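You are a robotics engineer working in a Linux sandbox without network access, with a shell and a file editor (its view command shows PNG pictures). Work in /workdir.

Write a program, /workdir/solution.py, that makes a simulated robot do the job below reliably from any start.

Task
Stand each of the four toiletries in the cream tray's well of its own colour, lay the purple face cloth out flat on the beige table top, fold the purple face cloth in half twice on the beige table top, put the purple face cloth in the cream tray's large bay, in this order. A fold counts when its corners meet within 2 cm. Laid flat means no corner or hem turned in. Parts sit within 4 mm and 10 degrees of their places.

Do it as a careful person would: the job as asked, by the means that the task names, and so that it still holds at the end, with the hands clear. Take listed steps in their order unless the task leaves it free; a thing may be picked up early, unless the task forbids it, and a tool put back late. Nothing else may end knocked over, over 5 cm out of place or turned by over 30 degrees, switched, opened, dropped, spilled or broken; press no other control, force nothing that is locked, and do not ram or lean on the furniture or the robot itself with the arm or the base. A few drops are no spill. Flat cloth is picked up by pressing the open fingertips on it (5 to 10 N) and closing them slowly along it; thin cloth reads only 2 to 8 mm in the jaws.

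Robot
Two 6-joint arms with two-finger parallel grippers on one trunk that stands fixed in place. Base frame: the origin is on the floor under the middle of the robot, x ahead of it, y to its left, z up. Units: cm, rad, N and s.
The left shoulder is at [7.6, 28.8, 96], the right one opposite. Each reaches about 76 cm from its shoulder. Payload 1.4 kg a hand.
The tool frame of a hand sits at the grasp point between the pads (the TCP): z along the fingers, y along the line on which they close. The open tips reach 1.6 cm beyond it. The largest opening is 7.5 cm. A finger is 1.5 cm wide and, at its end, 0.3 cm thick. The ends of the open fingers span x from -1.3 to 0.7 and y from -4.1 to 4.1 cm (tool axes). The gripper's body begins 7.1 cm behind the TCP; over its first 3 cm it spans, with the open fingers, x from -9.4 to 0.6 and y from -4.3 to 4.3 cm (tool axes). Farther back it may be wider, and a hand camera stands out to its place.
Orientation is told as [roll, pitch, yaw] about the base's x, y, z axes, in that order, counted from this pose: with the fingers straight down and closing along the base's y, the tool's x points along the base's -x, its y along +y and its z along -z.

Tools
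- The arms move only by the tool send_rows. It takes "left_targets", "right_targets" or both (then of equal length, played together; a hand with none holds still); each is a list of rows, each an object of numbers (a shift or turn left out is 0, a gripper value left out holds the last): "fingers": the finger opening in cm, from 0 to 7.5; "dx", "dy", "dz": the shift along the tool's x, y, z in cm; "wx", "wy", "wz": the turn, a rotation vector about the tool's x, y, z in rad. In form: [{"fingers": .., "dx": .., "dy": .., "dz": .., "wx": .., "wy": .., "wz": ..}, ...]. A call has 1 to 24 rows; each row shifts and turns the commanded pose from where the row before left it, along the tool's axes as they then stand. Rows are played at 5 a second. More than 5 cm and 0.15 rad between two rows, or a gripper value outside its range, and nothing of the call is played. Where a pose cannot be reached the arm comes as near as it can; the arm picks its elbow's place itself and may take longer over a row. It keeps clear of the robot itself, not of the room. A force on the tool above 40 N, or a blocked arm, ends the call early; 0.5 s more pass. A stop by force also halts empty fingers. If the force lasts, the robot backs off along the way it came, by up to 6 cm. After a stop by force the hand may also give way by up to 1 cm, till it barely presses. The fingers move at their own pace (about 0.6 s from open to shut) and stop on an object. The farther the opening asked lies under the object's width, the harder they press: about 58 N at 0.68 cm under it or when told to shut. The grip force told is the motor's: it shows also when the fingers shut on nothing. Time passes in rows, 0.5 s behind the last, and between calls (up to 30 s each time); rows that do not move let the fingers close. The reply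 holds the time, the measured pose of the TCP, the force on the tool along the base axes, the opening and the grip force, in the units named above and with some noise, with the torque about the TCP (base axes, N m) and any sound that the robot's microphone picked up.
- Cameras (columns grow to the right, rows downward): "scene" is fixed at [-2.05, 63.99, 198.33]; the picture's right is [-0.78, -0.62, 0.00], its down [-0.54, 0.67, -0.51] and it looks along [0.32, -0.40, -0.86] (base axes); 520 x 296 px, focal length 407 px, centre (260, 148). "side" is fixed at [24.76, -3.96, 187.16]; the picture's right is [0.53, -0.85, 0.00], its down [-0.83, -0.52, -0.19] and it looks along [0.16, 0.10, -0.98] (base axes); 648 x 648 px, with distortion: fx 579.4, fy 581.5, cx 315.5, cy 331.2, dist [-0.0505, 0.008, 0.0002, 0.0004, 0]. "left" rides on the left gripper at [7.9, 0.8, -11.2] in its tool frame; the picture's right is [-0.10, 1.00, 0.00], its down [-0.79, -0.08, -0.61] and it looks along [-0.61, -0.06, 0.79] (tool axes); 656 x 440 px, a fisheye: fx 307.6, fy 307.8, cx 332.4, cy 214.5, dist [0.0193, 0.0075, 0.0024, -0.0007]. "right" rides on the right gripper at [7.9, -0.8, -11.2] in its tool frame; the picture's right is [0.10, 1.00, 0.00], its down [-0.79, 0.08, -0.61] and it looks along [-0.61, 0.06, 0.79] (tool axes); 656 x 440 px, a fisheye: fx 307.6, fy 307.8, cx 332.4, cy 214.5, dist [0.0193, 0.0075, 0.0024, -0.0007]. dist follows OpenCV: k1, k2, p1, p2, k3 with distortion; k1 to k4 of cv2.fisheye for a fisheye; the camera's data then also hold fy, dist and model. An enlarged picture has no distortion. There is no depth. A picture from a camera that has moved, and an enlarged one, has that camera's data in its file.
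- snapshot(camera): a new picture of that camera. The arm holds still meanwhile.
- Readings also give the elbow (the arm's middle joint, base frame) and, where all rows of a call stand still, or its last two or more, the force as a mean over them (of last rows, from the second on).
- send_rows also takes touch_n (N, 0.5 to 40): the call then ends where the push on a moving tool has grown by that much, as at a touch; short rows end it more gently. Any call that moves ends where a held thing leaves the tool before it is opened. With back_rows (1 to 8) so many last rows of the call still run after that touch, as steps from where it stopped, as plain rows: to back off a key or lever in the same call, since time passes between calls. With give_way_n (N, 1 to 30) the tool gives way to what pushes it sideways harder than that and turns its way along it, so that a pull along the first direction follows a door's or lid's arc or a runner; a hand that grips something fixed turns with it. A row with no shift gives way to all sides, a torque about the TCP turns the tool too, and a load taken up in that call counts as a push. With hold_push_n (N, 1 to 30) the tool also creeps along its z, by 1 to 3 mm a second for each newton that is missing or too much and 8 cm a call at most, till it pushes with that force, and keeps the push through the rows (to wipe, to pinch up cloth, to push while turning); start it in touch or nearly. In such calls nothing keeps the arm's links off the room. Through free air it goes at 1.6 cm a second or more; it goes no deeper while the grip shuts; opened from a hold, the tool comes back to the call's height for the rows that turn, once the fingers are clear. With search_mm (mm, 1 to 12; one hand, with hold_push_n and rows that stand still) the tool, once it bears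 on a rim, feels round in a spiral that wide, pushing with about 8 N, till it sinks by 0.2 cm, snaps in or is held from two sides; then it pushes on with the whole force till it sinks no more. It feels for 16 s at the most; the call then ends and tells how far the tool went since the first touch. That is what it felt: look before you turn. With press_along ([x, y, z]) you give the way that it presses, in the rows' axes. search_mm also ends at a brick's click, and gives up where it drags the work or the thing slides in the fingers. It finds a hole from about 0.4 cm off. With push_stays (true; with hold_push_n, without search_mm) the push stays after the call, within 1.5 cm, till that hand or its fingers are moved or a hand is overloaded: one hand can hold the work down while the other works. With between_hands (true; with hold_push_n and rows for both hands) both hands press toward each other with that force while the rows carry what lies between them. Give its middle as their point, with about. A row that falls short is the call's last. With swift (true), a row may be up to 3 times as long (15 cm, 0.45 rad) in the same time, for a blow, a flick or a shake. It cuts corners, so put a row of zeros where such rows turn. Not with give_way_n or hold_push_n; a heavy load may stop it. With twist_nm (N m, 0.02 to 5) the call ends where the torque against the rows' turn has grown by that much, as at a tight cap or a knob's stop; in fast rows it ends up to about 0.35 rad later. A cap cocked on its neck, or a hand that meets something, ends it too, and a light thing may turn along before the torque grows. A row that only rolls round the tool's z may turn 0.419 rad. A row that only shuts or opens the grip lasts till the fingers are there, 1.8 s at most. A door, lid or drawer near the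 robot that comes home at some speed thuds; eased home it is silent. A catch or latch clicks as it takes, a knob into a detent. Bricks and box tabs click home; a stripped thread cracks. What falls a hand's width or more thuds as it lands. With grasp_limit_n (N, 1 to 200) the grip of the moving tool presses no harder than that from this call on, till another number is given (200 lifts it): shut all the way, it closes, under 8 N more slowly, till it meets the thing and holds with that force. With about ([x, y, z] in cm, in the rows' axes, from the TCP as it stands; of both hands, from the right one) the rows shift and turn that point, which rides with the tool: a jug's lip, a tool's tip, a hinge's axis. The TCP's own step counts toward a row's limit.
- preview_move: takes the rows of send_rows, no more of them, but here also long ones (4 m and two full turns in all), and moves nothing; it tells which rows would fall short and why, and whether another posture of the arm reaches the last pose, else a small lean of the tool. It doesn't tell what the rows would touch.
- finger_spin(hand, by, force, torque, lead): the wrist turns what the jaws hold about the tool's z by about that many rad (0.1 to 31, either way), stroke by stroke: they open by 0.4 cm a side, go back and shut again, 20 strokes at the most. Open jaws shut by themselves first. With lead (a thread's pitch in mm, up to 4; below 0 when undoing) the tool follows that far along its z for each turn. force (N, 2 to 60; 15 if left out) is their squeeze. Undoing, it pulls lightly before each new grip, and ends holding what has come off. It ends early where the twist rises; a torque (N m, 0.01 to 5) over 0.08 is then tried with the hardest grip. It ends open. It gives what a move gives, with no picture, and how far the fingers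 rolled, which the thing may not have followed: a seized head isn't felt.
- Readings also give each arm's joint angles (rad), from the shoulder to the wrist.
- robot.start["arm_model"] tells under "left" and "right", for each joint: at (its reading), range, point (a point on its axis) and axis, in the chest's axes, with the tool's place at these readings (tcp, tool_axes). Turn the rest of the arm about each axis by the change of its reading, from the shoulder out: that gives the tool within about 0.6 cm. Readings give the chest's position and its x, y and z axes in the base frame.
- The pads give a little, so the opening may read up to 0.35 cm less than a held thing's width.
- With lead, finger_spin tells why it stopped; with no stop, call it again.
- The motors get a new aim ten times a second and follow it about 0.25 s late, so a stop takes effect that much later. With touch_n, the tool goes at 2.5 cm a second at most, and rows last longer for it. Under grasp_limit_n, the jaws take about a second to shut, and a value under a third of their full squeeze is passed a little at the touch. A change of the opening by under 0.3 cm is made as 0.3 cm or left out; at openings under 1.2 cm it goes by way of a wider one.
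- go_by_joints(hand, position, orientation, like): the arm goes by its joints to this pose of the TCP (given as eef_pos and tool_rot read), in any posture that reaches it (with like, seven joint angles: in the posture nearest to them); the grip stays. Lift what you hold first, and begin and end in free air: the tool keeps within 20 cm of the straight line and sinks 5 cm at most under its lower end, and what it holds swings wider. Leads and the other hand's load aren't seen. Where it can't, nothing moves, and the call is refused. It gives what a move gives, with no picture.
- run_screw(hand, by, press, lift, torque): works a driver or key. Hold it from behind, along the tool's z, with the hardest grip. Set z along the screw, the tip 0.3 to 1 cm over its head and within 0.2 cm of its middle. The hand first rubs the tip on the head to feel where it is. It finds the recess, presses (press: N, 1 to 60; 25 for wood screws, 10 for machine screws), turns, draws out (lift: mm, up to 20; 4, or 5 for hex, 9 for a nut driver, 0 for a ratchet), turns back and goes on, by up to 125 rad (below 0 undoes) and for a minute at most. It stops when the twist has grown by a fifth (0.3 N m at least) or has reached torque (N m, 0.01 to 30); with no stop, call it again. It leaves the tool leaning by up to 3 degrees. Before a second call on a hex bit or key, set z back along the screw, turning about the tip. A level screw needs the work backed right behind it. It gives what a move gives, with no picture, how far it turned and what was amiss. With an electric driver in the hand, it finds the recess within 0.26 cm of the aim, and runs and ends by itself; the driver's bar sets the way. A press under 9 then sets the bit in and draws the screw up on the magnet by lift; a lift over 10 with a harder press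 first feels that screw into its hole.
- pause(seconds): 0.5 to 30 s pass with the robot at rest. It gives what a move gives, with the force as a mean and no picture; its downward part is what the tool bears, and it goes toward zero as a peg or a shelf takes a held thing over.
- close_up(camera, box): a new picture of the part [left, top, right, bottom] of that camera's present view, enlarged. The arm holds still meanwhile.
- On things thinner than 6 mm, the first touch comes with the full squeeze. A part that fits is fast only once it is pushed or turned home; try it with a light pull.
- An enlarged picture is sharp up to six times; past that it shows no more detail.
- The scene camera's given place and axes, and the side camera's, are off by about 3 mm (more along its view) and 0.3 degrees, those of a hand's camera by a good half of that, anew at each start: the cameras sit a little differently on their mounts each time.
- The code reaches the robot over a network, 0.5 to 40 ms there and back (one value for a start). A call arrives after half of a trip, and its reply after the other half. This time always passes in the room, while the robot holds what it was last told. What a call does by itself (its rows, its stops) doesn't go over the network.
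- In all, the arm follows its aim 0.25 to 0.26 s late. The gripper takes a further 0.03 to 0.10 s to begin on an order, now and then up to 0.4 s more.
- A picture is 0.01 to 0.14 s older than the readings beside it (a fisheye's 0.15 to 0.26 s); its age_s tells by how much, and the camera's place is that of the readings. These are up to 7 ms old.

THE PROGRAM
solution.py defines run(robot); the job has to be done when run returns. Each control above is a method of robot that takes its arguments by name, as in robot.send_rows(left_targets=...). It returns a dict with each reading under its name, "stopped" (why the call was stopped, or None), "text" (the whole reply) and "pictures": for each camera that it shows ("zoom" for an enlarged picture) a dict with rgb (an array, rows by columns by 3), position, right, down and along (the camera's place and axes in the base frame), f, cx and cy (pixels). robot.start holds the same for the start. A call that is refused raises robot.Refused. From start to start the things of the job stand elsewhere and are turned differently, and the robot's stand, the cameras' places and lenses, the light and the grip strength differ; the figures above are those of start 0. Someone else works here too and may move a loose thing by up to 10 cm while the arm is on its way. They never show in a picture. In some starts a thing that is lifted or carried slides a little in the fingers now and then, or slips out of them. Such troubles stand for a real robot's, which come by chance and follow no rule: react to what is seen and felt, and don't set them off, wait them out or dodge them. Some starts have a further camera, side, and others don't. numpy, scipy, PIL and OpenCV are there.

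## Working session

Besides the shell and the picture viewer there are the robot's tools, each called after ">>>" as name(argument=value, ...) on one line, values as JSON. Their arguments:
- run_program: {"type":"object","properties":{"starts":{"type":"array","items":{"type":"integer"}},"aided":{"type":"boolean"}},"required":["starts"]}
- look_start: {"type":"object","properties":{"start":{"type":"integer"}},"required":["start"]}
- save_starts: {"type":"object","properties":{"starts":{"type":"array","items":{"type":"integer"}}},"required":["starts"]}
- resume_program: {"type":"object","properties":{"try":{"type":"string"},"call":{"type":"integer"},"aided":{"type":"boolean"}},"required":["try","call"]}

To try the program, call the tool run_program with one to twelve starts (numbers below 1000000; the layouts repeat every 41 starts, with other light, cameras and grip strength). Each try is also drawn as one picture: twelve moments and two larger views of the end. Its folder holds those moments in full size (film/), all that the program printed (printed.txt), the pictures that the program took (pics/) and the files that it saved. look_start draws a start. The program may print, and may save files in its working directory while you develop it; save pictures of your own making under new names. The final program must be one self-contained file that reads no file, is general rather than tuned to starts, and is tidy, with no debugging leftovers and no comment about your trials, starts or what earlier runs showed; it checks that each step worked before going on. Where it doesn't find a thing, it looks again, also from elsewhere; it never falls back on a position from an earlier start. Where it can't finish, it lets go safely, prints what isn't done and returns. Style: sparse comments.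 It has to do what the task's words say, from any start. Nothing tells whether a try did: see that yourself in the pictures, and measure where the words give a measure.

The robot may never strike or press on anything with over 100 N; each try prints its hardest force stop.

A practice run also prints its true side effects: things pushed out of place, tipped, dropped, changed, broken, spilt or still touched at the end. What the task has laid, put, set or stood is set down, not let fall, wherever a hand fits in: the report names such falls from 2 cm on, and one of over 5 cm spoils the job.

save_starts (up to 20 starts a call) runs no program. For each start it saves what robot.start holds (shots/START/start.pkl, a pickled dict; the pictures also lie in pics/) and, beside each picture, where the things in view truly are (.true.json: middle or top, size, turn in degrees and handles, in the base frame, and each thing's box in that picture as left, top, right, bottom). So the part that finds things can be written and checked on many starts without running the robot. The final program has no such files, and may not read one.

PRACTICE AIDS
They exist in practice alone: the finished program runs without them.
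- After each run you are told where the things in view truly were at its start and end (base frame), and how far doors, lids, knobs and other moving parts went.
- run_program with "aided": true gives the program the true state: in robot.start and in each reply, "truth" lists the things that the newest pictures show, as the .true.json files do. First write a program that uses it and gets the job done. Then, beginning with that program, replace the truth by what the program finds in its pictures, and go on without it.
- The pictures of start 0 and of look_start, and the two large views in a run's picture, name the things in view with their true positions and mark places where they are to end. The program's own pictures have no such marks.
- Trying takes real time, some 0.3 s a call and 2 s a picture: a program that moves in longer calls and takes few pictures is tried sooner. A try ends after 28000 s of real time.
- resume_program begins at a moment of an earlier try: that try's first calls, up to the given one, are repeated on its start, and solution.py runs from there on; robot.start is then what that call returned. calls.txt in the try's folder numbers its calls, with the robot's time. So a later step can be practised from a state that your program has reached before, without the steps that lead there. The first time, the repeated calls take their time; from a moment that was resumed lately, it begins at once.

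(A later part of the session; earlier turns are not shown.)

>>> run_program(starts=[211,215,216,217,233,234,236,238,239,240,241], aided=true)

```text
start 211: the program ran to its end; ended at 238 s after 129 calls; force stops 0; side effects: none; picture: runs/069_start211/film.png
truly, at the start (base frame, cm): cream shower kit tray middle [43.0, 37.5, 75.7], turned -79.0 degrees; shower gel bottle middle [40.8, -32.5, 79.8], turned -90.0 degrees; shampoo bottle middle [40.9, -24.5, 79.3], turned -90.0 degrees; hand cream jar middle [32.9, -24.4, 76.9], turned -90.0 degrees; deodorant stick middle [32.8, -32.4, 78.1], turned -90.0 degrees; purple face cloth middle [61.6, -26.5, 75.9], its own corners [[61.2, -25.7, 74.2], [68.8, -16.4, 74.3], [60.4, -35.8, 74.3], [46.8, -27.6, 74.4]], 36% lying open; beige table top top [59.5, 18.0, 74.0], turned -90.0 degrees; cream tray's large bay top [42.2, 41.7, 74.4], turned -79.0 degrees; red toiletry tray middle [36.9, -28.5, 74.6], turned -90.0 degrees; glass cleaner spray middle [42.8, -59.0, 99.0], turned -6.0 degrees; sanitiser spray middle [55.8, -58.1, 99.0], turned -5.0 degrees
truly, at the end (base frame, cm): cream shower kit tray middle [43.0, 37.5, 75.7], turned -79.0 degrees; shower gel bottle middle [40.8, -32.5, 79.8], turned -90.0 degrees; shampoo bottle middle [40.9, -24.5, 79.3], turned -90.0 degrees; hand cream jar middle [32.9, -24.4, 76.9], turned -90.0 degrees; deodorant stick middle [32.8, -32.4, 78.1], turned -90.0 degrees; purple face cloth middle [44.8, 42.2, 76.0], its own corners [[40.9, 35.2, 74.7], [38.9, 34.1, 75.2], [39.3, 33.5, 75.9], [39.5, 35.1, 77.5]], 26% lying open; beige table top top [59.5, 18.0, 74.0], turned -90.0 degrees; cream tray's large bay top [42.2, 41.7, 74.4],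 turned -79.0 degrees; glass cleaner trigger middle [39.4, -58.6, 108.2], turned to -0.0 degrees (shut 0.0, open 20.0); glass cleaner spray middle [42.8, -59.0, 99.0], turned -6.0 degrees; leaflet middle [74.4, 28.7, 87.3], turned -87.0 degrees; descaler spray middle [43.4, -68.5, 99.0], turned 13.0 degrees; red toiletry tray middle [36.9, -28.5, 74.6], turned -90.0 degrees; sanitiser trigger middle [52.4, -57.8, 108.2], turned to -0.0 degrees (shut 0.0, open 20.0); sanitiser spray middle [55.8, -58.1, 99.0], turned -5.0 degrees; toilet gel bottle middle [44.7, -78.9, 97.4], turned 15.0 degrees
truly, parts that move: sanitiser trigger turns from 0 (shut) to 20 (open) degrees: -0 at the start, -0 to -0 on the way, -0 at the end; bathroom cleaner trigger turns from 0 (shut) to 20 (open) degrees: -0 at the start, -0 to -0 on the way, -0 at the end; glass cleaner trigger turns from 0 (shut) to 20 (open) degrees: -0 at the start, -0 to -0 on the way, -0 at the end; descaler trigger turns from 0 (shut) to 20 (open) degrees: -0 at the start, -0 to -0 on the way, -0 at the end; floor cleaner trigger turns from 0 (shut) to 20 (open) degrees: -0 at the start, -0 to -0 on the way, -0 at the end; degreaser trigger turns from 0 (shut) to 20 (open) degrees: -0 at the start, -0 to -0 on the way, -0 at the end
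237.7 129 833 404

start 215: the program ran to its end; ended at 203 s after 126 calls; force stops 0; side effects: none; picture: runs/069_start215/film.png
truly, at the start (base frame, cm): cream shower kit tray middle [42.9, 34.6, 75.7], turned -81.0 degrees; shower gel bottle middle [38.7, -31.9, 79.8], turned -73.0 degrees; shampoo bottle middle [36.4, -24.3, 79.3], turned -73.0 degrees; hand cream jar middle [28.7, -26.6, 76.9], turned -73.0 degrees; deodorant stick middle [31.0, -34.3, 78.1], turned -73.0 degrees; purple face cloth middle [59.4, -23.6, 75.9], its own corners [[60.0, -22.0, 74.3], [72.5, -20.6, 74.3], [53.2, -33.4, 74.3], [46.2, -14.2, 74.4]], 40% lying open; beige table top top [59.5, 18.0, 74.0], turned -90.0 degrees; cream tray's large bay top [42.3, 38.9, 74.4], turned -81.0 degrees; glass cleaner trigger middle [39.4, -58.6, 108.2], turned to -0.0 degrees (shut 0.0, open 20.0); glass cleaner spray middle [42.8, -59.0, 99.0], turned -6.0 degrees; descaler trigger middle [40.1, -69.2, 108.2], turned to -0.0 degrees (shut 0.0, open 20.0); descaler spray middle [43.4, -68.5, 99.0], turned 13.0 degrees; sanitiser trigger middle [52.4, -57.8, 108.2], turned to -0.0 degrees (shut 0.0, open 20.0); sanitiser spray middle [55.8, -58.1, 99.0], turned -5.0 degrees; red toiletry tray middle [33.7, -29.3, 74.6], turned -73.0 degrees; degreaser trigger middle [53.0, -67.6, 108.2], turned to -0.0 degrees (shut 0.0, open 20.0)
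truly, at the end (base frame, cm): cream shower kit tray middle [42.9, 34.6, 75.7], turned -81.0 degrees; shower gel bottle middle [38.7, -31.9, 79.8], turned -73.0 degrees; shampoo bottle middle [36.4, -24.3, 79.3], turned -73.0 degrees; hand cream jar middle [28.7, -26.6, 76.9], turned -73.0 degrees; deodorant stick middle [31.0, -34.3, 78.1], turned -73.0 degrees; purple face cloth middle [42.5, 38.7, 76.1], its own corners [[39.5, 44.0, 75.1], [34.2, 42.5, 78.2], [35.2, 45.9, 76.4], [36.7, 44.2, 74.7]], 26% lying open; beige table top top [59.5, 18.0, 74.0], turned -90.0 degrees; cream tray's large bay top [42.3, 38.9, 74.4], turned -81.0 degrees; leaflet middle [75.3, 24.0, 87.3], turned -98.0 degrees
truly, parts that move: glass cleaner trigger turns from 0 (shut) to 20 (open) degrees: -0 at the start, -0 to -0 on the way, -0 at the end; descaler trigger turns from 0 (shut) to 20 (open) degrees: -0 at the start, -0 to -0 on the way, -0 at the end; sanitiser trigger turns from 0 (shut) to 20 (open) degrees: -0 at the start, -0 to -0 on the way, -0 at the end; degreaser trigger turns from 0 (shut) to 20 (open) degrees: -0 at the start, -0 to -0 on the way, -0 at the end; bathroom cleaner trigger turns from 0 (shut) to 20 (open) degrees: -0 at the start, -0 to -0 on the way, -0 at the end
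202.7 126 881 361

start 216: the program ran to its end; ended at 302 s after 157 calls; force stops 0; side effects: none; picture: runs/069_start216/film.png
truly, at the start (base frame, cm): cream shower kit tray middle [48.0, 39.6, 75.7], turned 6.0 degrees; shower gel bottle middle [39.3, -31.5, 79.8], turned -101.0 degrees; shampoo bottle middle [40.9, -23.6, 79.3], turned -101.0 degrees; hand cream jar middle [33.1, -22.1, 76.9], turned -101.0 degrees; deodorant stick middle [31.5, -29.9, 78.1], turned -101.0 degrees; purple face cloth middle [64.1, -28.3, 75.8], its own corners [[64.4, -27.1, 74.2], [75.4, -22.6, 74.3], [61.1, -39.6, 73.5], [48.7, -23.3, 74.4]], 38% lying open; beige table top top [64.5, 23.0, 74.0], turned -90.0 degrees; cream tray's large bay top [43.7, 39.2, 74.4], turned 6.0 degrees; red toiletry tray middle [36.2, -26.8, 74.6], turned -101.0 degrees
truly, at the end (base frame, cm): cream shower kit tray middle [48.0, 39.6, 75.7], turned 6.0 degrees; shower gel bottle middle [39.5, -31.7, 79.8], turned -101.0 degrees; shampoo bottle middle [41.0, -23.9, 79.3], turned -101.0 degrees; hand cream jar middle [33.1, -22.4, 76.9], turned -101.0 degrees; deodorant stick middle [31.6, -30.3, 78.1], turned -101.0 degrees; purple face cloth middle [37.4, 2.0, 74.9], its own corners [[30.1, -18.2, 76.1], [42.6, -4.1, 75.5], [29.2, 20.9, 74.3], [50.1, 2.1, 74.5]], 46% lying open; beige table top top [64.5, 23.0, 74.0], turned -90.0 degrees; cream tray's large bay top [43.7, 39.2, 74.4], turned 6.0 degrees; red toiletry tray middle [36.3, -27.1, 74.6], turned -101.0 degrees; glass cleaner spray middle [47.8, -54.0, 99.0], turned -6.0 degrees
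truly, parts that move: sanitiser trigger turns from 0 (shut) to 20 (open) degrees: -0 at the start, -0 to -0 on the way, -0 at the end; glass cleaner trigger turns from 0 (shut) to 20 (open) degrees: -0 at the start, -0 to -0 on the way, -0 at the end; descaler trigger turns from 0 (shut) to 20 (open) degrees: -0 at the start, -0 to -0 on the way, -0 at the end; degreaser trigger turns from 0 (shut) to 20 (open) degrees: -0 at the start, -0 to -0 on the way, -0 at the end; bathroom cleaner trigger turns from 0 (shut) to 20 (open) degrees: -0 at the start, -0 to -0 on the way, -0 at the end
302.4 157 1077 446

start 217: the program ran to its end; ended at 307 s after 159 calls; force stops 0; side effects: none; picture: runs/069_start217/film.png
truly, at the start (base frame, cm): cream shower kit tray middle [37.9, 51.9, 75.7], turned 9.0 degrees; shower gel bottle middle [34.0, -19.5, 79.8], turned -94.0 degrees; shampoo bottle middle [34.5, -11.5, 79.3], turned -94.0 degrees; hand cream jar middle [26.5, -11.0, 76.9], turned -94.0 degrees; deodorant stick middle [26.0, -19.0, 78.1], turned -94.0 degrees; purple face cloth middle [56.8, -11.8, 75.7], its own corners [[56.4, -10.2, 74.3], [66.5, -3.2, 74.3], [50.0, -18.2, 74.3], [41.3, -11.9, 74.5]], 39% lying open; beige table top top [54.5, 33.0, 74.0], turned -90.0 degrees; cream tray's large bay top [33.6, 51.2, 74.4], turned 9.0 degrees; red toiletry tray middle [30.2, -15.3, 74.6], turned -94.0 degrees; leaflet middle [72.2, 35.8, 87.3], turned -82.0 degrees; glass cleaner spray middle [37.8, -44.0, 99.0], turned -6.0 degrees; glass cleaner trigger middle [34.4, -43.6, 108.2], turned to -0.0 degrees (shut 0.0, open 20.0)
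truly, at the end (base frame, cm): cream shower kit tray middle [37.9, 51.9, 75.7], turned 9.0 degrees; shower gel bottle middle [34.0, -19.5, 79.8], turned -94.0 degrees; shampoo bottle middle [34.5, -11.5, 79.3], turned -94.0 degrees; hand cream jar middle [26.5, -11.0, 76.9], turned -94.0 degrees; deodorant stick middle [26.0, -19.0, 78.1], turned -94.0 degrees; purple face cloth middle [33.3, 53.1, 76.0], its own corners [[27.8, 46.1, 78.2], [26.2, 48.7, 78.0], [27.1, 46.1, 75.7], [27.4, 46.6, 75.3]], 25% lying open; beige table top top [54.5, 33.0, 74.0], turned -90.0 degrees; cream tray's large bay top [33.6, 51.2, 74.4], turned 9.0 degrees; glass cleaner trigger middle [34.4, -43.6, 108.2], turned to -0.0 degrees (shut 0.0, open 20.0); glass cleaner spray middle [37.8, -44.0, 99.0], turned -6.0 degrees; descaler trigger middle [35.1, -54.2, 108.2], turned to -0.0 degrees (shut 0.0, open 20.0); descaler spray middle [38.5, -53.5, 99.0], turned 13.0 degrees; toilet gel bottle middle [39.7, -63.9, 97.4], turned 15.0 degrees; sanitiser trigger middle [47.4, -42.8, 108.2], turned to -0.0 degrees (shut 0.0, open 20.0); degreaser trigger middle [48.0, -52.6, 108.2], turned to -0.0 degrees (shut 0.0, open 20.0); sanitiser spray middle [50.8, -43.1, 99.0], turned -5.0 degrees
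truly, parts that move: glass cleaner trigger turns from 0 (shut) to 20 (open) degrees: -0 at the start, -0 to -0 on the way, -0 at the end; sanitiser trigger turns from 0 (shut) to 20 (open) degrees: -0 at the start, -0 to -0 on the way, -0 at the end; degreaser trigger turns from 0 (shut) to 20 (open) degrees: -0 at the start, -0 to -0 on the way, -0 at the end; bathroom cleaner trigger turns from 0 (shut) to 20 (open) degrees: -0 at the start, -0 to -0 on the way, -0 at the end; descaler trigger turns from 0 (shut) to 20 (open) degrees: -0 at the start, -0 to -0 on the way, -0 at the end
307.0 159 953 411

start 233: the program ran to its end; ended at 301 s after 167 calls; force stops 0; side effects: none; picture: runs/069_start233/film.png
truly, at the start (base frame, cm): cream shower kit tray middle [46.8, 28.7, 75.7], turned -80.0 degrees; shower gel bottle middle [41.1, -41.6, 79.8], turned -87.0 degrees; shampoo bottle middle [40.7, -33.6, 79.3], turned -87.0 degrees; hand cream jar middle [32.7, -34.0, 76.9], turned -87.0 degrees; deodorant stick middle [33.1, -42.0, 78.1], turned -87.0 degrees; purple face cloth middle [67.5, -27.9, 75.9], its own corners [[68.3, -27.4, 74.2], [79.7, -24.4, 74.3], [61.7, -36.2, 74.3], [54.3, -20.8, 74.4]], 34% lying open; beige table top top [64.5, 13.0, 74.0], turned -90.0 degrees; cream tray's large bay top [46.0, 32.9, 74.4], turned -80.0 degrees; red toiletry tray middle [36.9, -37.8, 74.6], turned -87.0 degrees; glass cleaner spray middle [47.8, -64.0, 99.0], turned -6.0 degrees; glass cleaner trigger middle [44.4, -63.6, 108.2], turned to -0.0 degrees (shut 0.0, open 20.0)
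truly, at the end (base frame, cm): cream shower kit tray middle [46.8, 28.7, 75.7], turned -80.0 degrees; shower gel bottle middle [41.1, -41.6, 79.8], turned -87.0 degrees; shampoo bottle middle [40.7, -33.6, 79.3], turned -87.0 degrees; hand cream jar middle [32.7, -34.0, 76.9], turned -87.0 degrees; deodorant stick middle [33.1, -42.0, 78.1], turned -87.0 degrees; purple face cloth middle [39.3, -5.2, 74.5], its own corners [[45.9, 13.5, 74.4], [57.4, -13.3, 74.3], [30.7, -24.1, 74.3], [33.4, 1.5, 75.5]], 83% lying open; beige table top top [64.5, 13.0, 74.0], turned -90.0 degrees; cream tray's large bay top [46.0, 32.9, 74.4], turned -80.0 degrees; red toiletry tray middle [36.9, -37.8, 74.6], turned -87.0 degrees
truly, parts that move: glass cleaner trigger turns from 0 (shut) to 20 (open) degrees: -0 at the start, -0 to -0 on the way, -0 at the end; sanitiser trigger turns from 0 (shut) to 20 (open) degrees: -0 at the start, -0 to -0 on the way, -0 at the end; degreaser trigger turns from 0 (shut) to 20 (open) degrees: -0 at the start, -0 to -0 on the way, -0 at the end; bathroom cleaner trigger turns from 0 (shut) to 20 (open) degrees: -0 at the start, -0 to -0 on the way, -0 at the end
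300.6 167 1106 422

start 234: the program ran to its end; ended at 218 s after 118 calls; force stops 1, the hardest at 40 N; side effects: none; picture: runs/069_start234/film.png
truly, at the start (base frame, cm): cream shower kit tray middle [36.1, 52.0, 75.7], turned -80.0 degrees; shower gel bottle middle [30.1, -16.9, 79.8], turned -92.0 degrees; shampoo bottle middle [30.4, -8.9, 79.3], turned -92.0 degrees; hand cream jar middle [22.4, -8.7, 76.9], turned -92.0 degrees; deodorant stick middle [22.1, -16.6, 78.1], turned -92.0 degrees; purple face cloth middle [55.7, -5.7, 76.0], its own corners [[55.8, -4.8, 74.3], [66.9, -1.1, 74.3], [49.0, -18.3, 74.3], [42.4, 0.3, 74.4]], 35% lying open; beige table top top [54.5, 33.0, 74.0], turned -90.0 degrees; cream tray's large bay top [35.3, 56.2, 74.4], turned -80.0 degrees; red toiletry tray middle [26.2, -12.8, 74.6], turned -92.0 degrees; leaflet middle [71.3, 33.0, 87.3], turned -85.0 degrees; glass cleaner spray middle [37.8, -44.0, 99.0], turned -6.0 degrees; glass cleaner trigger middle [34.4, -43.6, 108.2], turned to -0.0 degrees (shut 0.0, open 20.0)
truly, at the end (base frame, cm): cream shower kit tray middle [36.1, 52.0, 75.7], turned -80.0 degrees; shower gel bottle middle [30.1, -16.9, 79.8], turned -92.0 degrees; shampoo bottle middle [30.4, -8.9, 79.3], turned -92.0 degrees; hand cream jar middle [22.4, -8.7, 76.9], turned -92.0 degrees; deodorant stick middle [22.1, -16.6, 78.1], turned -92.0 degrees; purple face cloth middle [33.4, 56.4, 76.2], its own corners [[39.5, 60.6, 74.7], [38.0, 63.7, 75.0], [39.4, 64.6, 77.1], [40.5, 60.8, 78.2]], 23% lying open; beige table top top [54.5, 33.0, 74.0], turned -90.0 degrees; cream tray's large bay top [35.3, 56.2, 74.4], turned -80.0 degrees; glass cleaner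 trigger middle [34.4, -43.6, 108.2], turned to -0.0 degrees (shut 0.0, open 20.0); glass cleaner spray middle [37.8, -44.0, 99.0], turned -6.0 degrees; descaler trigger middle [35.1, -54.2, 108.2], turned to -0.0 degrees (shut 0.0, open 20.0); descaler spray middle [38.5, -53.5, 99.0], turned 13.0 degrees; toilet gel bottle middle [39.7, -63.9, 97.4], turned 15.0 degrees; sanitiser trigger middle [47.4, -42.8, 108.2], turned to -0.0 degrees (shut 0.0, open 20.0); degreaser trigger middle [48.0, -52.6, 108.2], turned to -0.0 degrees (shut 0.0, open 20.0); sanitiser spray middle [50.8, -43.1, 99.0], turned -5.0 degrees
truly, parts that move: glass cleaner trigger turns from 0 (shut) to 20 (open) degrees: -0 at the start, -0 to -0 on the way, -0 at the end; sanitiser trigger turns from 0 (shut) to 20 (open) degrees: -0 at the start, -0 to -0 on the way, -0 at the end; descaler trigger turns from 0 (shut) to 20 (open) degrees: -0 at the start, -0 to -0 on the way, -0 at the end; degreaser trigger turns from 0 (shut) to 20 (open) degrees: -0 at the start, -0 to -0 on the way, -0 at the end; bathroom cleaner trigger turns from 0 (shut) to 20 (open) degrees: -0 at the start, -0 to -0 on the way, -0 at the end
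217.7 118 775 385

start 236: the program ran to its end; ended at 212 s after 122 calls; force stops 1, the hardest at 40 N; side effects: none; picture: runs/069_start236/film.png
truly, at the start (base frame, cm): cream shower kit tray middle [45.7, 47.8, 75.7], turned -4.0 degrees; shower gel bottle middle [44.1, -23.3, 79.8], turned -85.0 degrees; shampoo bottle middle [43.4, -15.3, 79.3], turned -85.0 degrees; hand cream jar middle [35.4, -16.1, 76.9], turned -85.0 degrees; deodorant stick middle [36.2, -24.0, 78.1], turned -85.0 degrees; purple face cloth middle [63.7, -15.6, 76.0], its own corners [[64.1, -15.1, 74.3], [75.5, -12.0, 74.3], [56.8, -24.5, 74.3], [51.2, -6.9, 74.4]], 37% lying open; beige table top top [64.5, 28.0, 74.0], turned -90.0 degrees; cream tray's large bay top [41.4, 48.1, 74.4], turned -4.0 degrees; red toiletry tray middle [39.8, -19.7, 74.6], turned -85.0 degrees; glass cleaner spray middle [47.8, -49.0, 99.0], turned -6.0 degrees
truly, at the end (base frame, cm): cream shower kit tray middle [45.7, 47.8, 75.7], turned -4.0 degrees; shower gel bottle middle [44.1, -23.3, 79.8], turned -85.0 degrees; shampoo bottle middle [43.4, -15.3, 79.3], turned -85.0 degrees; hand cream jar middle [35.4, -16.1, 76.9], turned -85.0 degrees; deodorant stick middle [36.2, -24.0, 78.1], turned -85.0 degrees; purple face cloth middle [40.7, 51.7, 75.9], its own corners [[46.7, 43.7, 77.3], [38.3, 42.9, 75.1], [47.6, 43.3, 74.7], [47.1, 43.7, 76.3]], 27% lying open; beige table top top [64.5, 28.0, 74.0], turned -90.0 degrees; cream tray's large bay top [41.4, 48.1, 74.4], turned -4.0 degrees; glass cleaner trigger middle [44.4, -48.6, 108.2], turned to -0.0 degrees (shut 0.0, open 20.0); glass cleaner spray middle [47.8, -49.0, 99.0], turned -6.0 degrees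; descaler trigger middle [45.1, -59.2, 108.2], turned to -0.0 degrees (shut 0.0, open 20.0); descaler spray middle [48.4, -58.5, 99.0], turned 13.0 degrees; leaflet middle [80.2, 26.2, 87.3], turned -107.0 degrees; toilet gel bottle middle [49.7, -68.9, 97.4], turned 15.0 degrees; sanitiser trigger middle [57.4, -47.8, 108.2], turned to -0.0 degrees (shut 0.0, open 20.0); red toiletry tray middle [39.8, -19.7, 74.6], turned -85.0 degrees
truly, parts that move: sanitiser trigger turns from 0 (shut) to 20 (open) degrees: -0 at the start, -0 to -0 on the way, -0 at the end; bathroom cleaner trigger turns from 0 (shut) to 20 (open) degrees: -0 at the start, -0 to -0 on the way, -0 at the end; glass cleaner trigger turns from 0 (shut) to 20 (open) degrees: -0 at the start, -0 to -0 on the way, -0 at the end; descaler trigger turns from 0 (shut) to 20 (open) degrees: -0 at the start, -0 to -0 on the way, -0 at the end; degreaser trigger turns from 0 (shut) to 20 (open) degrees: -0 at the start, -0 to -0 on the way, -0 at the end
211.3 122 764 383

start 238: the program ran to its end; ended at 375 s after 205 calls; force stops 0; side effects: none; picture: runs/069_start238/film.png
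truly, at the start (base frame, cm): cream shower kit tray middle [41.9, 42.3, 75.7], turned 73.0 degrees; shower gel bottle middle [34.7, -25.3, 79.8], turned -96.0 degrees; shampoo bottle middle [35.6, -17.3, 79.3], turned -96.0 degrees; hand cream jar middle [27.6, -16.5, 76.9], turned -96.0 degrees; deodorant stick middle [26.8, -24.5, 78.1], turned -96.0 degrees; purple face cloth middle [62.0, -15.3, 76.1], its own corners [[62.0, -15.1, 74.2], [73.0, -12.3, 74.3], [56.4, -25.1, 74.3], [49.7, -7.8, 74.4]], 33% lying open; beige table top top [59.5, 28.0, 74.0], turned -90.0 degrees; cream tray's large bay top [40.6, 38.1, 74.4], turned 73.0 degrees; glass cleaner trigger middle [39.4, -48.6, 108.2], turned to -0.0 degrees (shut 0.0, open 20.0); glass cleaner spray middle [42.8, -49.0, 99.0], turned -6.0 degrees; descaler trigger middle [40.1, -59.2, 108.2], turned to -0.0 degrees (shut 0.0, open 20.0); descaler spray middle [43.4, -58.5, 99.0], turned 13.0 degrees; sanitiser trigger middle [52.4, -47.8, 108.2], turned to -0.0 degrees (shut 0.0, open 20.0); sanitiser spray middle [55.8, -48.1, 99.0], turned -5.0 degrees; degreaser trigger middle [53.0, -57.6, 108.2], turned to -0.0 degrees (shut 0.0, open 20.0); toilet gel bottle middle [44.7, -68.9, 97.4], turned 15.0 degrees
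truly, at the end (base frame, cm): cream shower kit tray middle [41.9, 42.3, 75.7], turned 73.0 degrees; shower gel bottle middle [34.7, -25.3, 79.8], turned -96.0 degrees; shampoo bottle middle [35.6, -17.3, 79.3], turned -96.0 degrees; hand cream jar middle [27.6, -16.5, 76.9], turned -96.0 degrees; deodorant stick middle [26.8, -24.5, 78.1], turned -96.0 degrees; purple face cloth middle [40.8, 39.0, 76.0], its own corners [[47.3, 41.6, 74.7], [48.9, 43.0, 74.7], [49.1, 43.5, 75.5], [49.1, 42.6, 76.9]], 25% lying open; beige table top top [59.5, 28.0, 74.0], turned -90.0 degrees; cream tray's large bay top [40.6, 38.1, 74.4], turned 73.0 degrees; leaflet middle [77.3, 37.9, 87.3], turned -101.0 degrees; red toiletry tray middle [31.2, -20.9, 74.6], turned -96.0 degrees
truly, parts that move: glass cleaner trigger turns from 0 (shut) to 20 (open) degrees: -0 at the start, -0 to -0 on the way, -0 at the end; descaler trigger turns from 0 (shut) to 20 (open) degrees: -0 at the start, -0 to -0 on the way, -0 at the end; sanitiser trigger turns from 0 (shut) to 20 (open) degrees: -0 at the start, -0 to -0 on the way, -0 at the end; degreaser trigger turns from 0 (shut) to 20 (open) degrees: -0 at the start, -0 to -0 on the way, -0 at the end; bathroom cleaner trigger turns from 0 (shut) to 20 (open) degrees: -0 at the start, -0 to -0 on the way, -0 at the end
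374.8 205 1344 483

start 239: the program ran to its end; ended at 344 s after 194 calls; force stops 0; side effects: none; picture: runs/069_start239/film.png
truly, at the start (base frame, cm): cream shower kit tray middle [35.6, 52.6, 75.7], turned -101.0 degrees; shower gel bottle middle [33.5, -17.8, 79.8], turned -97.0 degrees; shampoo bottle middle [34.4, -9.8, 79.3], turned -97.0 degrees; hand cream jar middle [26.5, -8.9, 76.9], turned -97.0 degrees; deodorant stick middle [25.5, -16.8, 78.1], turned -97.0 degrees; purple face cloth middle [63.5, -13.7, 75.9], its own corners [[63.9, -13.5, 74.3], [71.0, -3.7, 74.3], [65.4, -26.5, 74.3], [48.8, -15.8, 74.4]], 37% lying open; beige table top top [54.5, 33.0, 74.0], turned -90.0 degrees; cream tray's large bay top [36.4, 56.8, 74.4], turned -101.0 degrees; red toiletry tray middle [30.0, -13.3, 74.6], turned -97.0 degrees; glass cleaner trigger middle [34.4, -43.6, 108.2], turned to -0.0 degrees (shut 0.0, open 20.0); glass cleaner spray middle [37.8, -44.0, 99.0], turned -6.0 degrees; leaflet middle [71.8, 29.4, 87.3], turned -88.0 degrees; sanitiser trigger middle [47.4, -42.8, 108.2], turned to -0.0 degrees (shut 0.0, open 20.0)
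truly, at the end (base frame, cm): cream shower kit tray middle [35.6, 52.6, 75.7], turned -101.0 degrees; shampoo bottle middle [37.1, -16.4, 76.9], turned -122.0 degrees; hand cream jar middle [26.0, -9.4, 76.9], turned -95.0 degrees; deodorant stick middle [25.5, -16.8, 78.1], turned -97.0 degrees; purple face cloth middle [45.4, 12.3, 74.3], its own corners [[58.9, -1.7, 74.6], [29.6, -2.0, 74.6], [32.5, 27.6, 74.3], [61.3, 26.4, 74.6]], 97% lying open; beige table top top [54.5, 33.0, 74.0], turned -90.0 degrees; cream tray's large bay top [36.4, 56.8, 74.4], turned -101.0 degrees; leaflet middle [71.8, 29.4, 87.3], turned -88.0 degrees; red toiletry tray middle [30.0, -13.3, 74.6], turned -97.0 degrees; bathroom cleaner spray middle [63.7, -42.2, 99.0], turned -8.0 degrees; sanitiser spray middle [50.8, -43.1, 99.0], turned -5.0 degrees
truly, parts that move: glass cleaner trigger turns from 0 (shut) to 20 (open) degrees: -0 at the start, -0 to -0 on the way, -0 at the end; sanitiser trigger turns from 0 (shut) to 20 (open) degrees: -0 at the start, -0 to -0 on the way, -0 at the end; bathroom cleaner trigger turns from 0 (shut) to 20 (open) degrees: -0 at the start, -0 to -0 on the way, -0 at the end; degreaser trigger turns from 0 (shut) to 20 (open) degrees: -0 at the start, -0 to -0 on the way, -0 at the end; descaler trigger turns from 0 (shut) to 20 (open) degrees: -0 at the start, -0 to -0 on the way, -0 at the end
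343.7 194 1050 451

start 240: the program ran to its end; ended at 289 s after 164 calls; force stops 0; side effects: none; picture: runs/069_start240/film.png
truly, at the start (base frame, cm): cream shower kit tray middle [39.2, 40.5, 75.7], turned -92.0 degrees; shower gel bottle middle [36.5, -30.9, 79.8], turned -109.0 degrees; shampoo bottle middle [39.0, -23.3, 79.3], turned -109.0 degrees; hand cream jar middle [31.4, -20.8, 76.9], turned -109.0 degrees; deodorant stick middle [28.9, -28.3, 78.1], turned -109.0 degrees; purple face cloth middle [58.8, -30.9, 75.8], its own corners [[58.9, -29.1, 74.3], [70.1, -24.6, 74.3], [53.0, -39.1, 74.3], [43.4, -26.6, 74.4]], 40% lying open; beige table top top [59.5, 18.0, 74.0], turned -90.0 degrees; cream tray's large bay top [39.4, 44.8, 74.4], turned -92.0 degrees; red toiletry tray middle [34.0, -25.8, 74.6], turned -109.0 degrees; glass cleaner spray middle [42.8, -59.0, 99.0], turned -6.0 degrees; sanitiser spray middle [55.8, -58.1, 99.0], turned -5.0 degrees
truly, at the end (base frame, cm): cream shower kit tray middle [39.2, 40.5, 75.7], turned -92.0 degrees; shower gel bottle middle [36.5, -30.9, 79.8], turned -109.0 degrees; shampoo bottle middle [39.0, -23.3, 79.3], turned -109.0 degrees; hand cream jar middle [31.4, -20.8, 76.9], turned -109.0 degrees; deodorant stick middle [28.9, -28.3, 78.1], turned -109.0 degrees; purple face cloth middle [39.7, 45.4, 76.2], its own corners [[37.9, 39.5, 80.3], [38.7, 40.0, 75.6], [36.0, 38.1, 74.7], [34.1, 37.8, 75.1]], 24% lying open; beige table top top [59.5, 18.0, 74.0], turned -90.0 degrees; cream tray's large bay top [39.4, 44.8, 74.4], turned -92.0 degrees; glass cleaner trigger middle [39.4, -58.6, 108.2], turned to -0.0 degrees (shut 0.0, open 20.0); glass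 cleaner spray middle [42.8, -59.0, 99.0], turned -6.0 degrees; descaler spray middle [43.4, -68.5, 99.0], turned 13.0 degrees; red toiletry tray middle [34.0, -25.8, 74.6], turned -109.0 degrees; sanitiser trigger middle [52.4, -57.8, 108.2], turned to -0.0 degrees (shut 0.0, open 20.0); sanitiser spray middle [55.8, -58.1, 99.0], turned -5.0 degrees; toilet gel bottle middle [44.7, -78.9, 97.4], turned 15.0 degrees; leaflet middle [76.5, 20.6, 87.3], turned -84.0 degrees
truly, parts that move: glass cleaner trigger turns from 0 (shut) to 20 (open) degrees: -0 at the start, -0 to -0 on the way, -0 at the end; sanitiser trigger turns from 0 (shut) to 20 (open) degrees: -0 at the start, -0 to -0 on the way, -0 at the end; descaler trigger turns from 0 (shut) to 20 (open) degrees: -0 at the start, -0 to -0 on the way, -0 at the end; degreaser trigger turns from 0 (shut) to 20 (open) degrees: -0 at the start, -0 to -0 on the way, -0 at the end; bathroom cleaner trigger turns from 0 (shut) to 20 (open) degrees: -0 at the start, -0 to -0 on the way, -0 at the end
289.2 164 975 458

start 241: the program ran to its end; ended at 376 s after 208 calls; force stops 0; side effects: none; picture: runs/069_start241/film.png
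truly, at the start (base frame, cm): cream shower kit tray middle [47.5, 30.4, 75.7], turned -80.0 degrees; shower gel bottle middle [39.9, -38.0, 79.8], turned -88.0 degrees; shampoo bottle middle [39.6, -30.0, 79.3], turned -88.0 degrees; hand cream jar middle [31.6, -30.3, 76.9], turned -88.0 degrees; deodorant stick middle [31.9, -38.3, 78.1], turned -88.0 degrees; purple face cloth middle [64.8, -29.3, 76.0], its own corners [[65.9, -29.3, 74.2], [76.8, -26.3, 74.4], [60.2, -38.4, 74.3], [51.2, -22.5, 74.5]], 33% lying open; beige table top top [64.5, 13.0, 74.0], turned -90.0 degrees; cream tray's large bay top [46.8, 34.6, 74.4], turned -80.0 degrees; red toiletry tray middle [35.7, -34.2, 74.6], turned -88.0 degrees; glass cleaner spray middle [47.8, -64.0, 99.0], turned -6.0 degrees; glass cleaner trigger middle [44.4, -63.6, 108.2], turned to -0.0 degrees (shut 0.0, open 20.0)
truly, at the end (base frame, cm): cream shower kit tray middle [47.5, 30.4, 75.7], turned -80.0 degrees; shower gel bottle middle [39.9, -38.0, 79.8], turned -88.0 degrees; shampoo bottle middle [39.6, -30.0, 79.3], turned -88.0 degrees; hand cream jar middle [31.6, -30.3, 76.9], turned -88.0 degrees; deodorant stick middle [31.9, -38.3, 78.1], turned -88.0 degrees; purple face cloth middle [48.2, 35.4, 76.2], its own corners [[42.1, 42.6, 76.9], [41.4, 42.1, 77.6], [41.5, 39.5, 74.7], [39.8, 41.1, 75.2]], 25% lying open; beige table top top [64.5, 13.0, 74.0], turned -90.0 degrees; cream tray's large bay top [46.8, 34.6, 74.4], turned -80.0 degrees
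truly, parts that move: glass cleaner trigger turns from 0 (shut) to 20 (open) degrees: -0 at the start, -0 to -0 on the way, -0 at the end; sanitiser trigger turns from 0 (shut) to 20 (open) degrees: -0 at the start, -0 to -0 on the way, -0 at the end; degreaser trigger turns from 0 (shut) to 20 (open) degrees: -0 at the start, -0 to -0 on the way, -0 at the end; bathroom cleaner trigger turns from 0 (shut) to 20 (open) degrees: -0 at the start, -0 to -0 on the way, -0 at the end; descaler trigger turns from 0 (shut) to 20 (open) degrees: -0 at the start, -0 to -0 on the way, -0 at the end
375.8 208 1284 504
```

```bash
cd /workdir; ls runs | tail -15; wc -l src/*.py; cat dev/story.py
```

```text
068_start188
068_start193
068_start197
068_start204
069_start211
069_start215
069_start216
069_start217
069_start233
069_start234
069_start236
069_start238
069_start239
069_start240
069_start241
   166 src/a_geo.py
   146 src/b_view.py
   383 src/c_world.py
   143 src/d_find.py
   190 src/e_arm.py
   175 src/f_bot.py
   340 src/g_toiletries.py
   111 src/h_outline.py
   295 src/i_hands.py
   137 src/j_cloth.py
   187 src/k_fold.py
   212 src/l_job.py
    28 src/m_run.py
   214 src/x_trace.py
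    24 src/y_bottles.py
    23 src/y_cloth.py
    39 src/y_flat.py
   124 src/y_fold.py
    14 src/y_full.py
    14 src/y_lab.py
  2965 total
"""story.py RUN..: one short line per cloth step"""
import sys,re
for r in sys.argv[1:]:
    out=[];cur=''
    for l in open('/workdir/runs/%s/log.txt'%r):
        t=l.split()[0] if l.split() else ''
        if 'BOTTLES' in l: out.append('B@%s'%t)
        elif 'OUTLINE' in l: m=re.search(r'OUTLINE (\d+) seen (\S+) area (\S+) open (\S+)',l); cur='o%s:%s'%(m[1],m[4])+('' if float(m[2])>.93 else '(seen%s)'%m[2])
        elif 'STAGE' in l: m=re.search(r'STAGE (\d+) (\S+) (\S+)',l); out.append('|%s f%s/%s'%(cur,m[2],m[3][0]))
        elif ' FOLD 1' in l: out.append(re.sub(r', 7\d\.\d','',l.split('FOLD 1')[1].split('hems')[0]).replace(' ',''))
        elif ' FOLD 2' in l: out.append(re.sub(r', 7\d\.\d','',l.split('L2..4')[1]).replace(' ','').replace('spread','=').strip())
        elif 'TROUBLE' in l: out.append('T(%s)'%' '.join(l.split()[3:])[:48])
        elif ' PINCH' in l: out.append('P'+','.join(a+b for a,b in re.findall(r"\('(\w)', ([\d.]+)",l)))
        elif ' SCOOP' in l: out.append('S'+','.join(a+b for a,b in re.findall(r"\('(\w)', ([\d.]+)",l)))
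        elif ' rim ' in l: out.append('rim')
    print(r[4:],' '.join(out),'\n')
```

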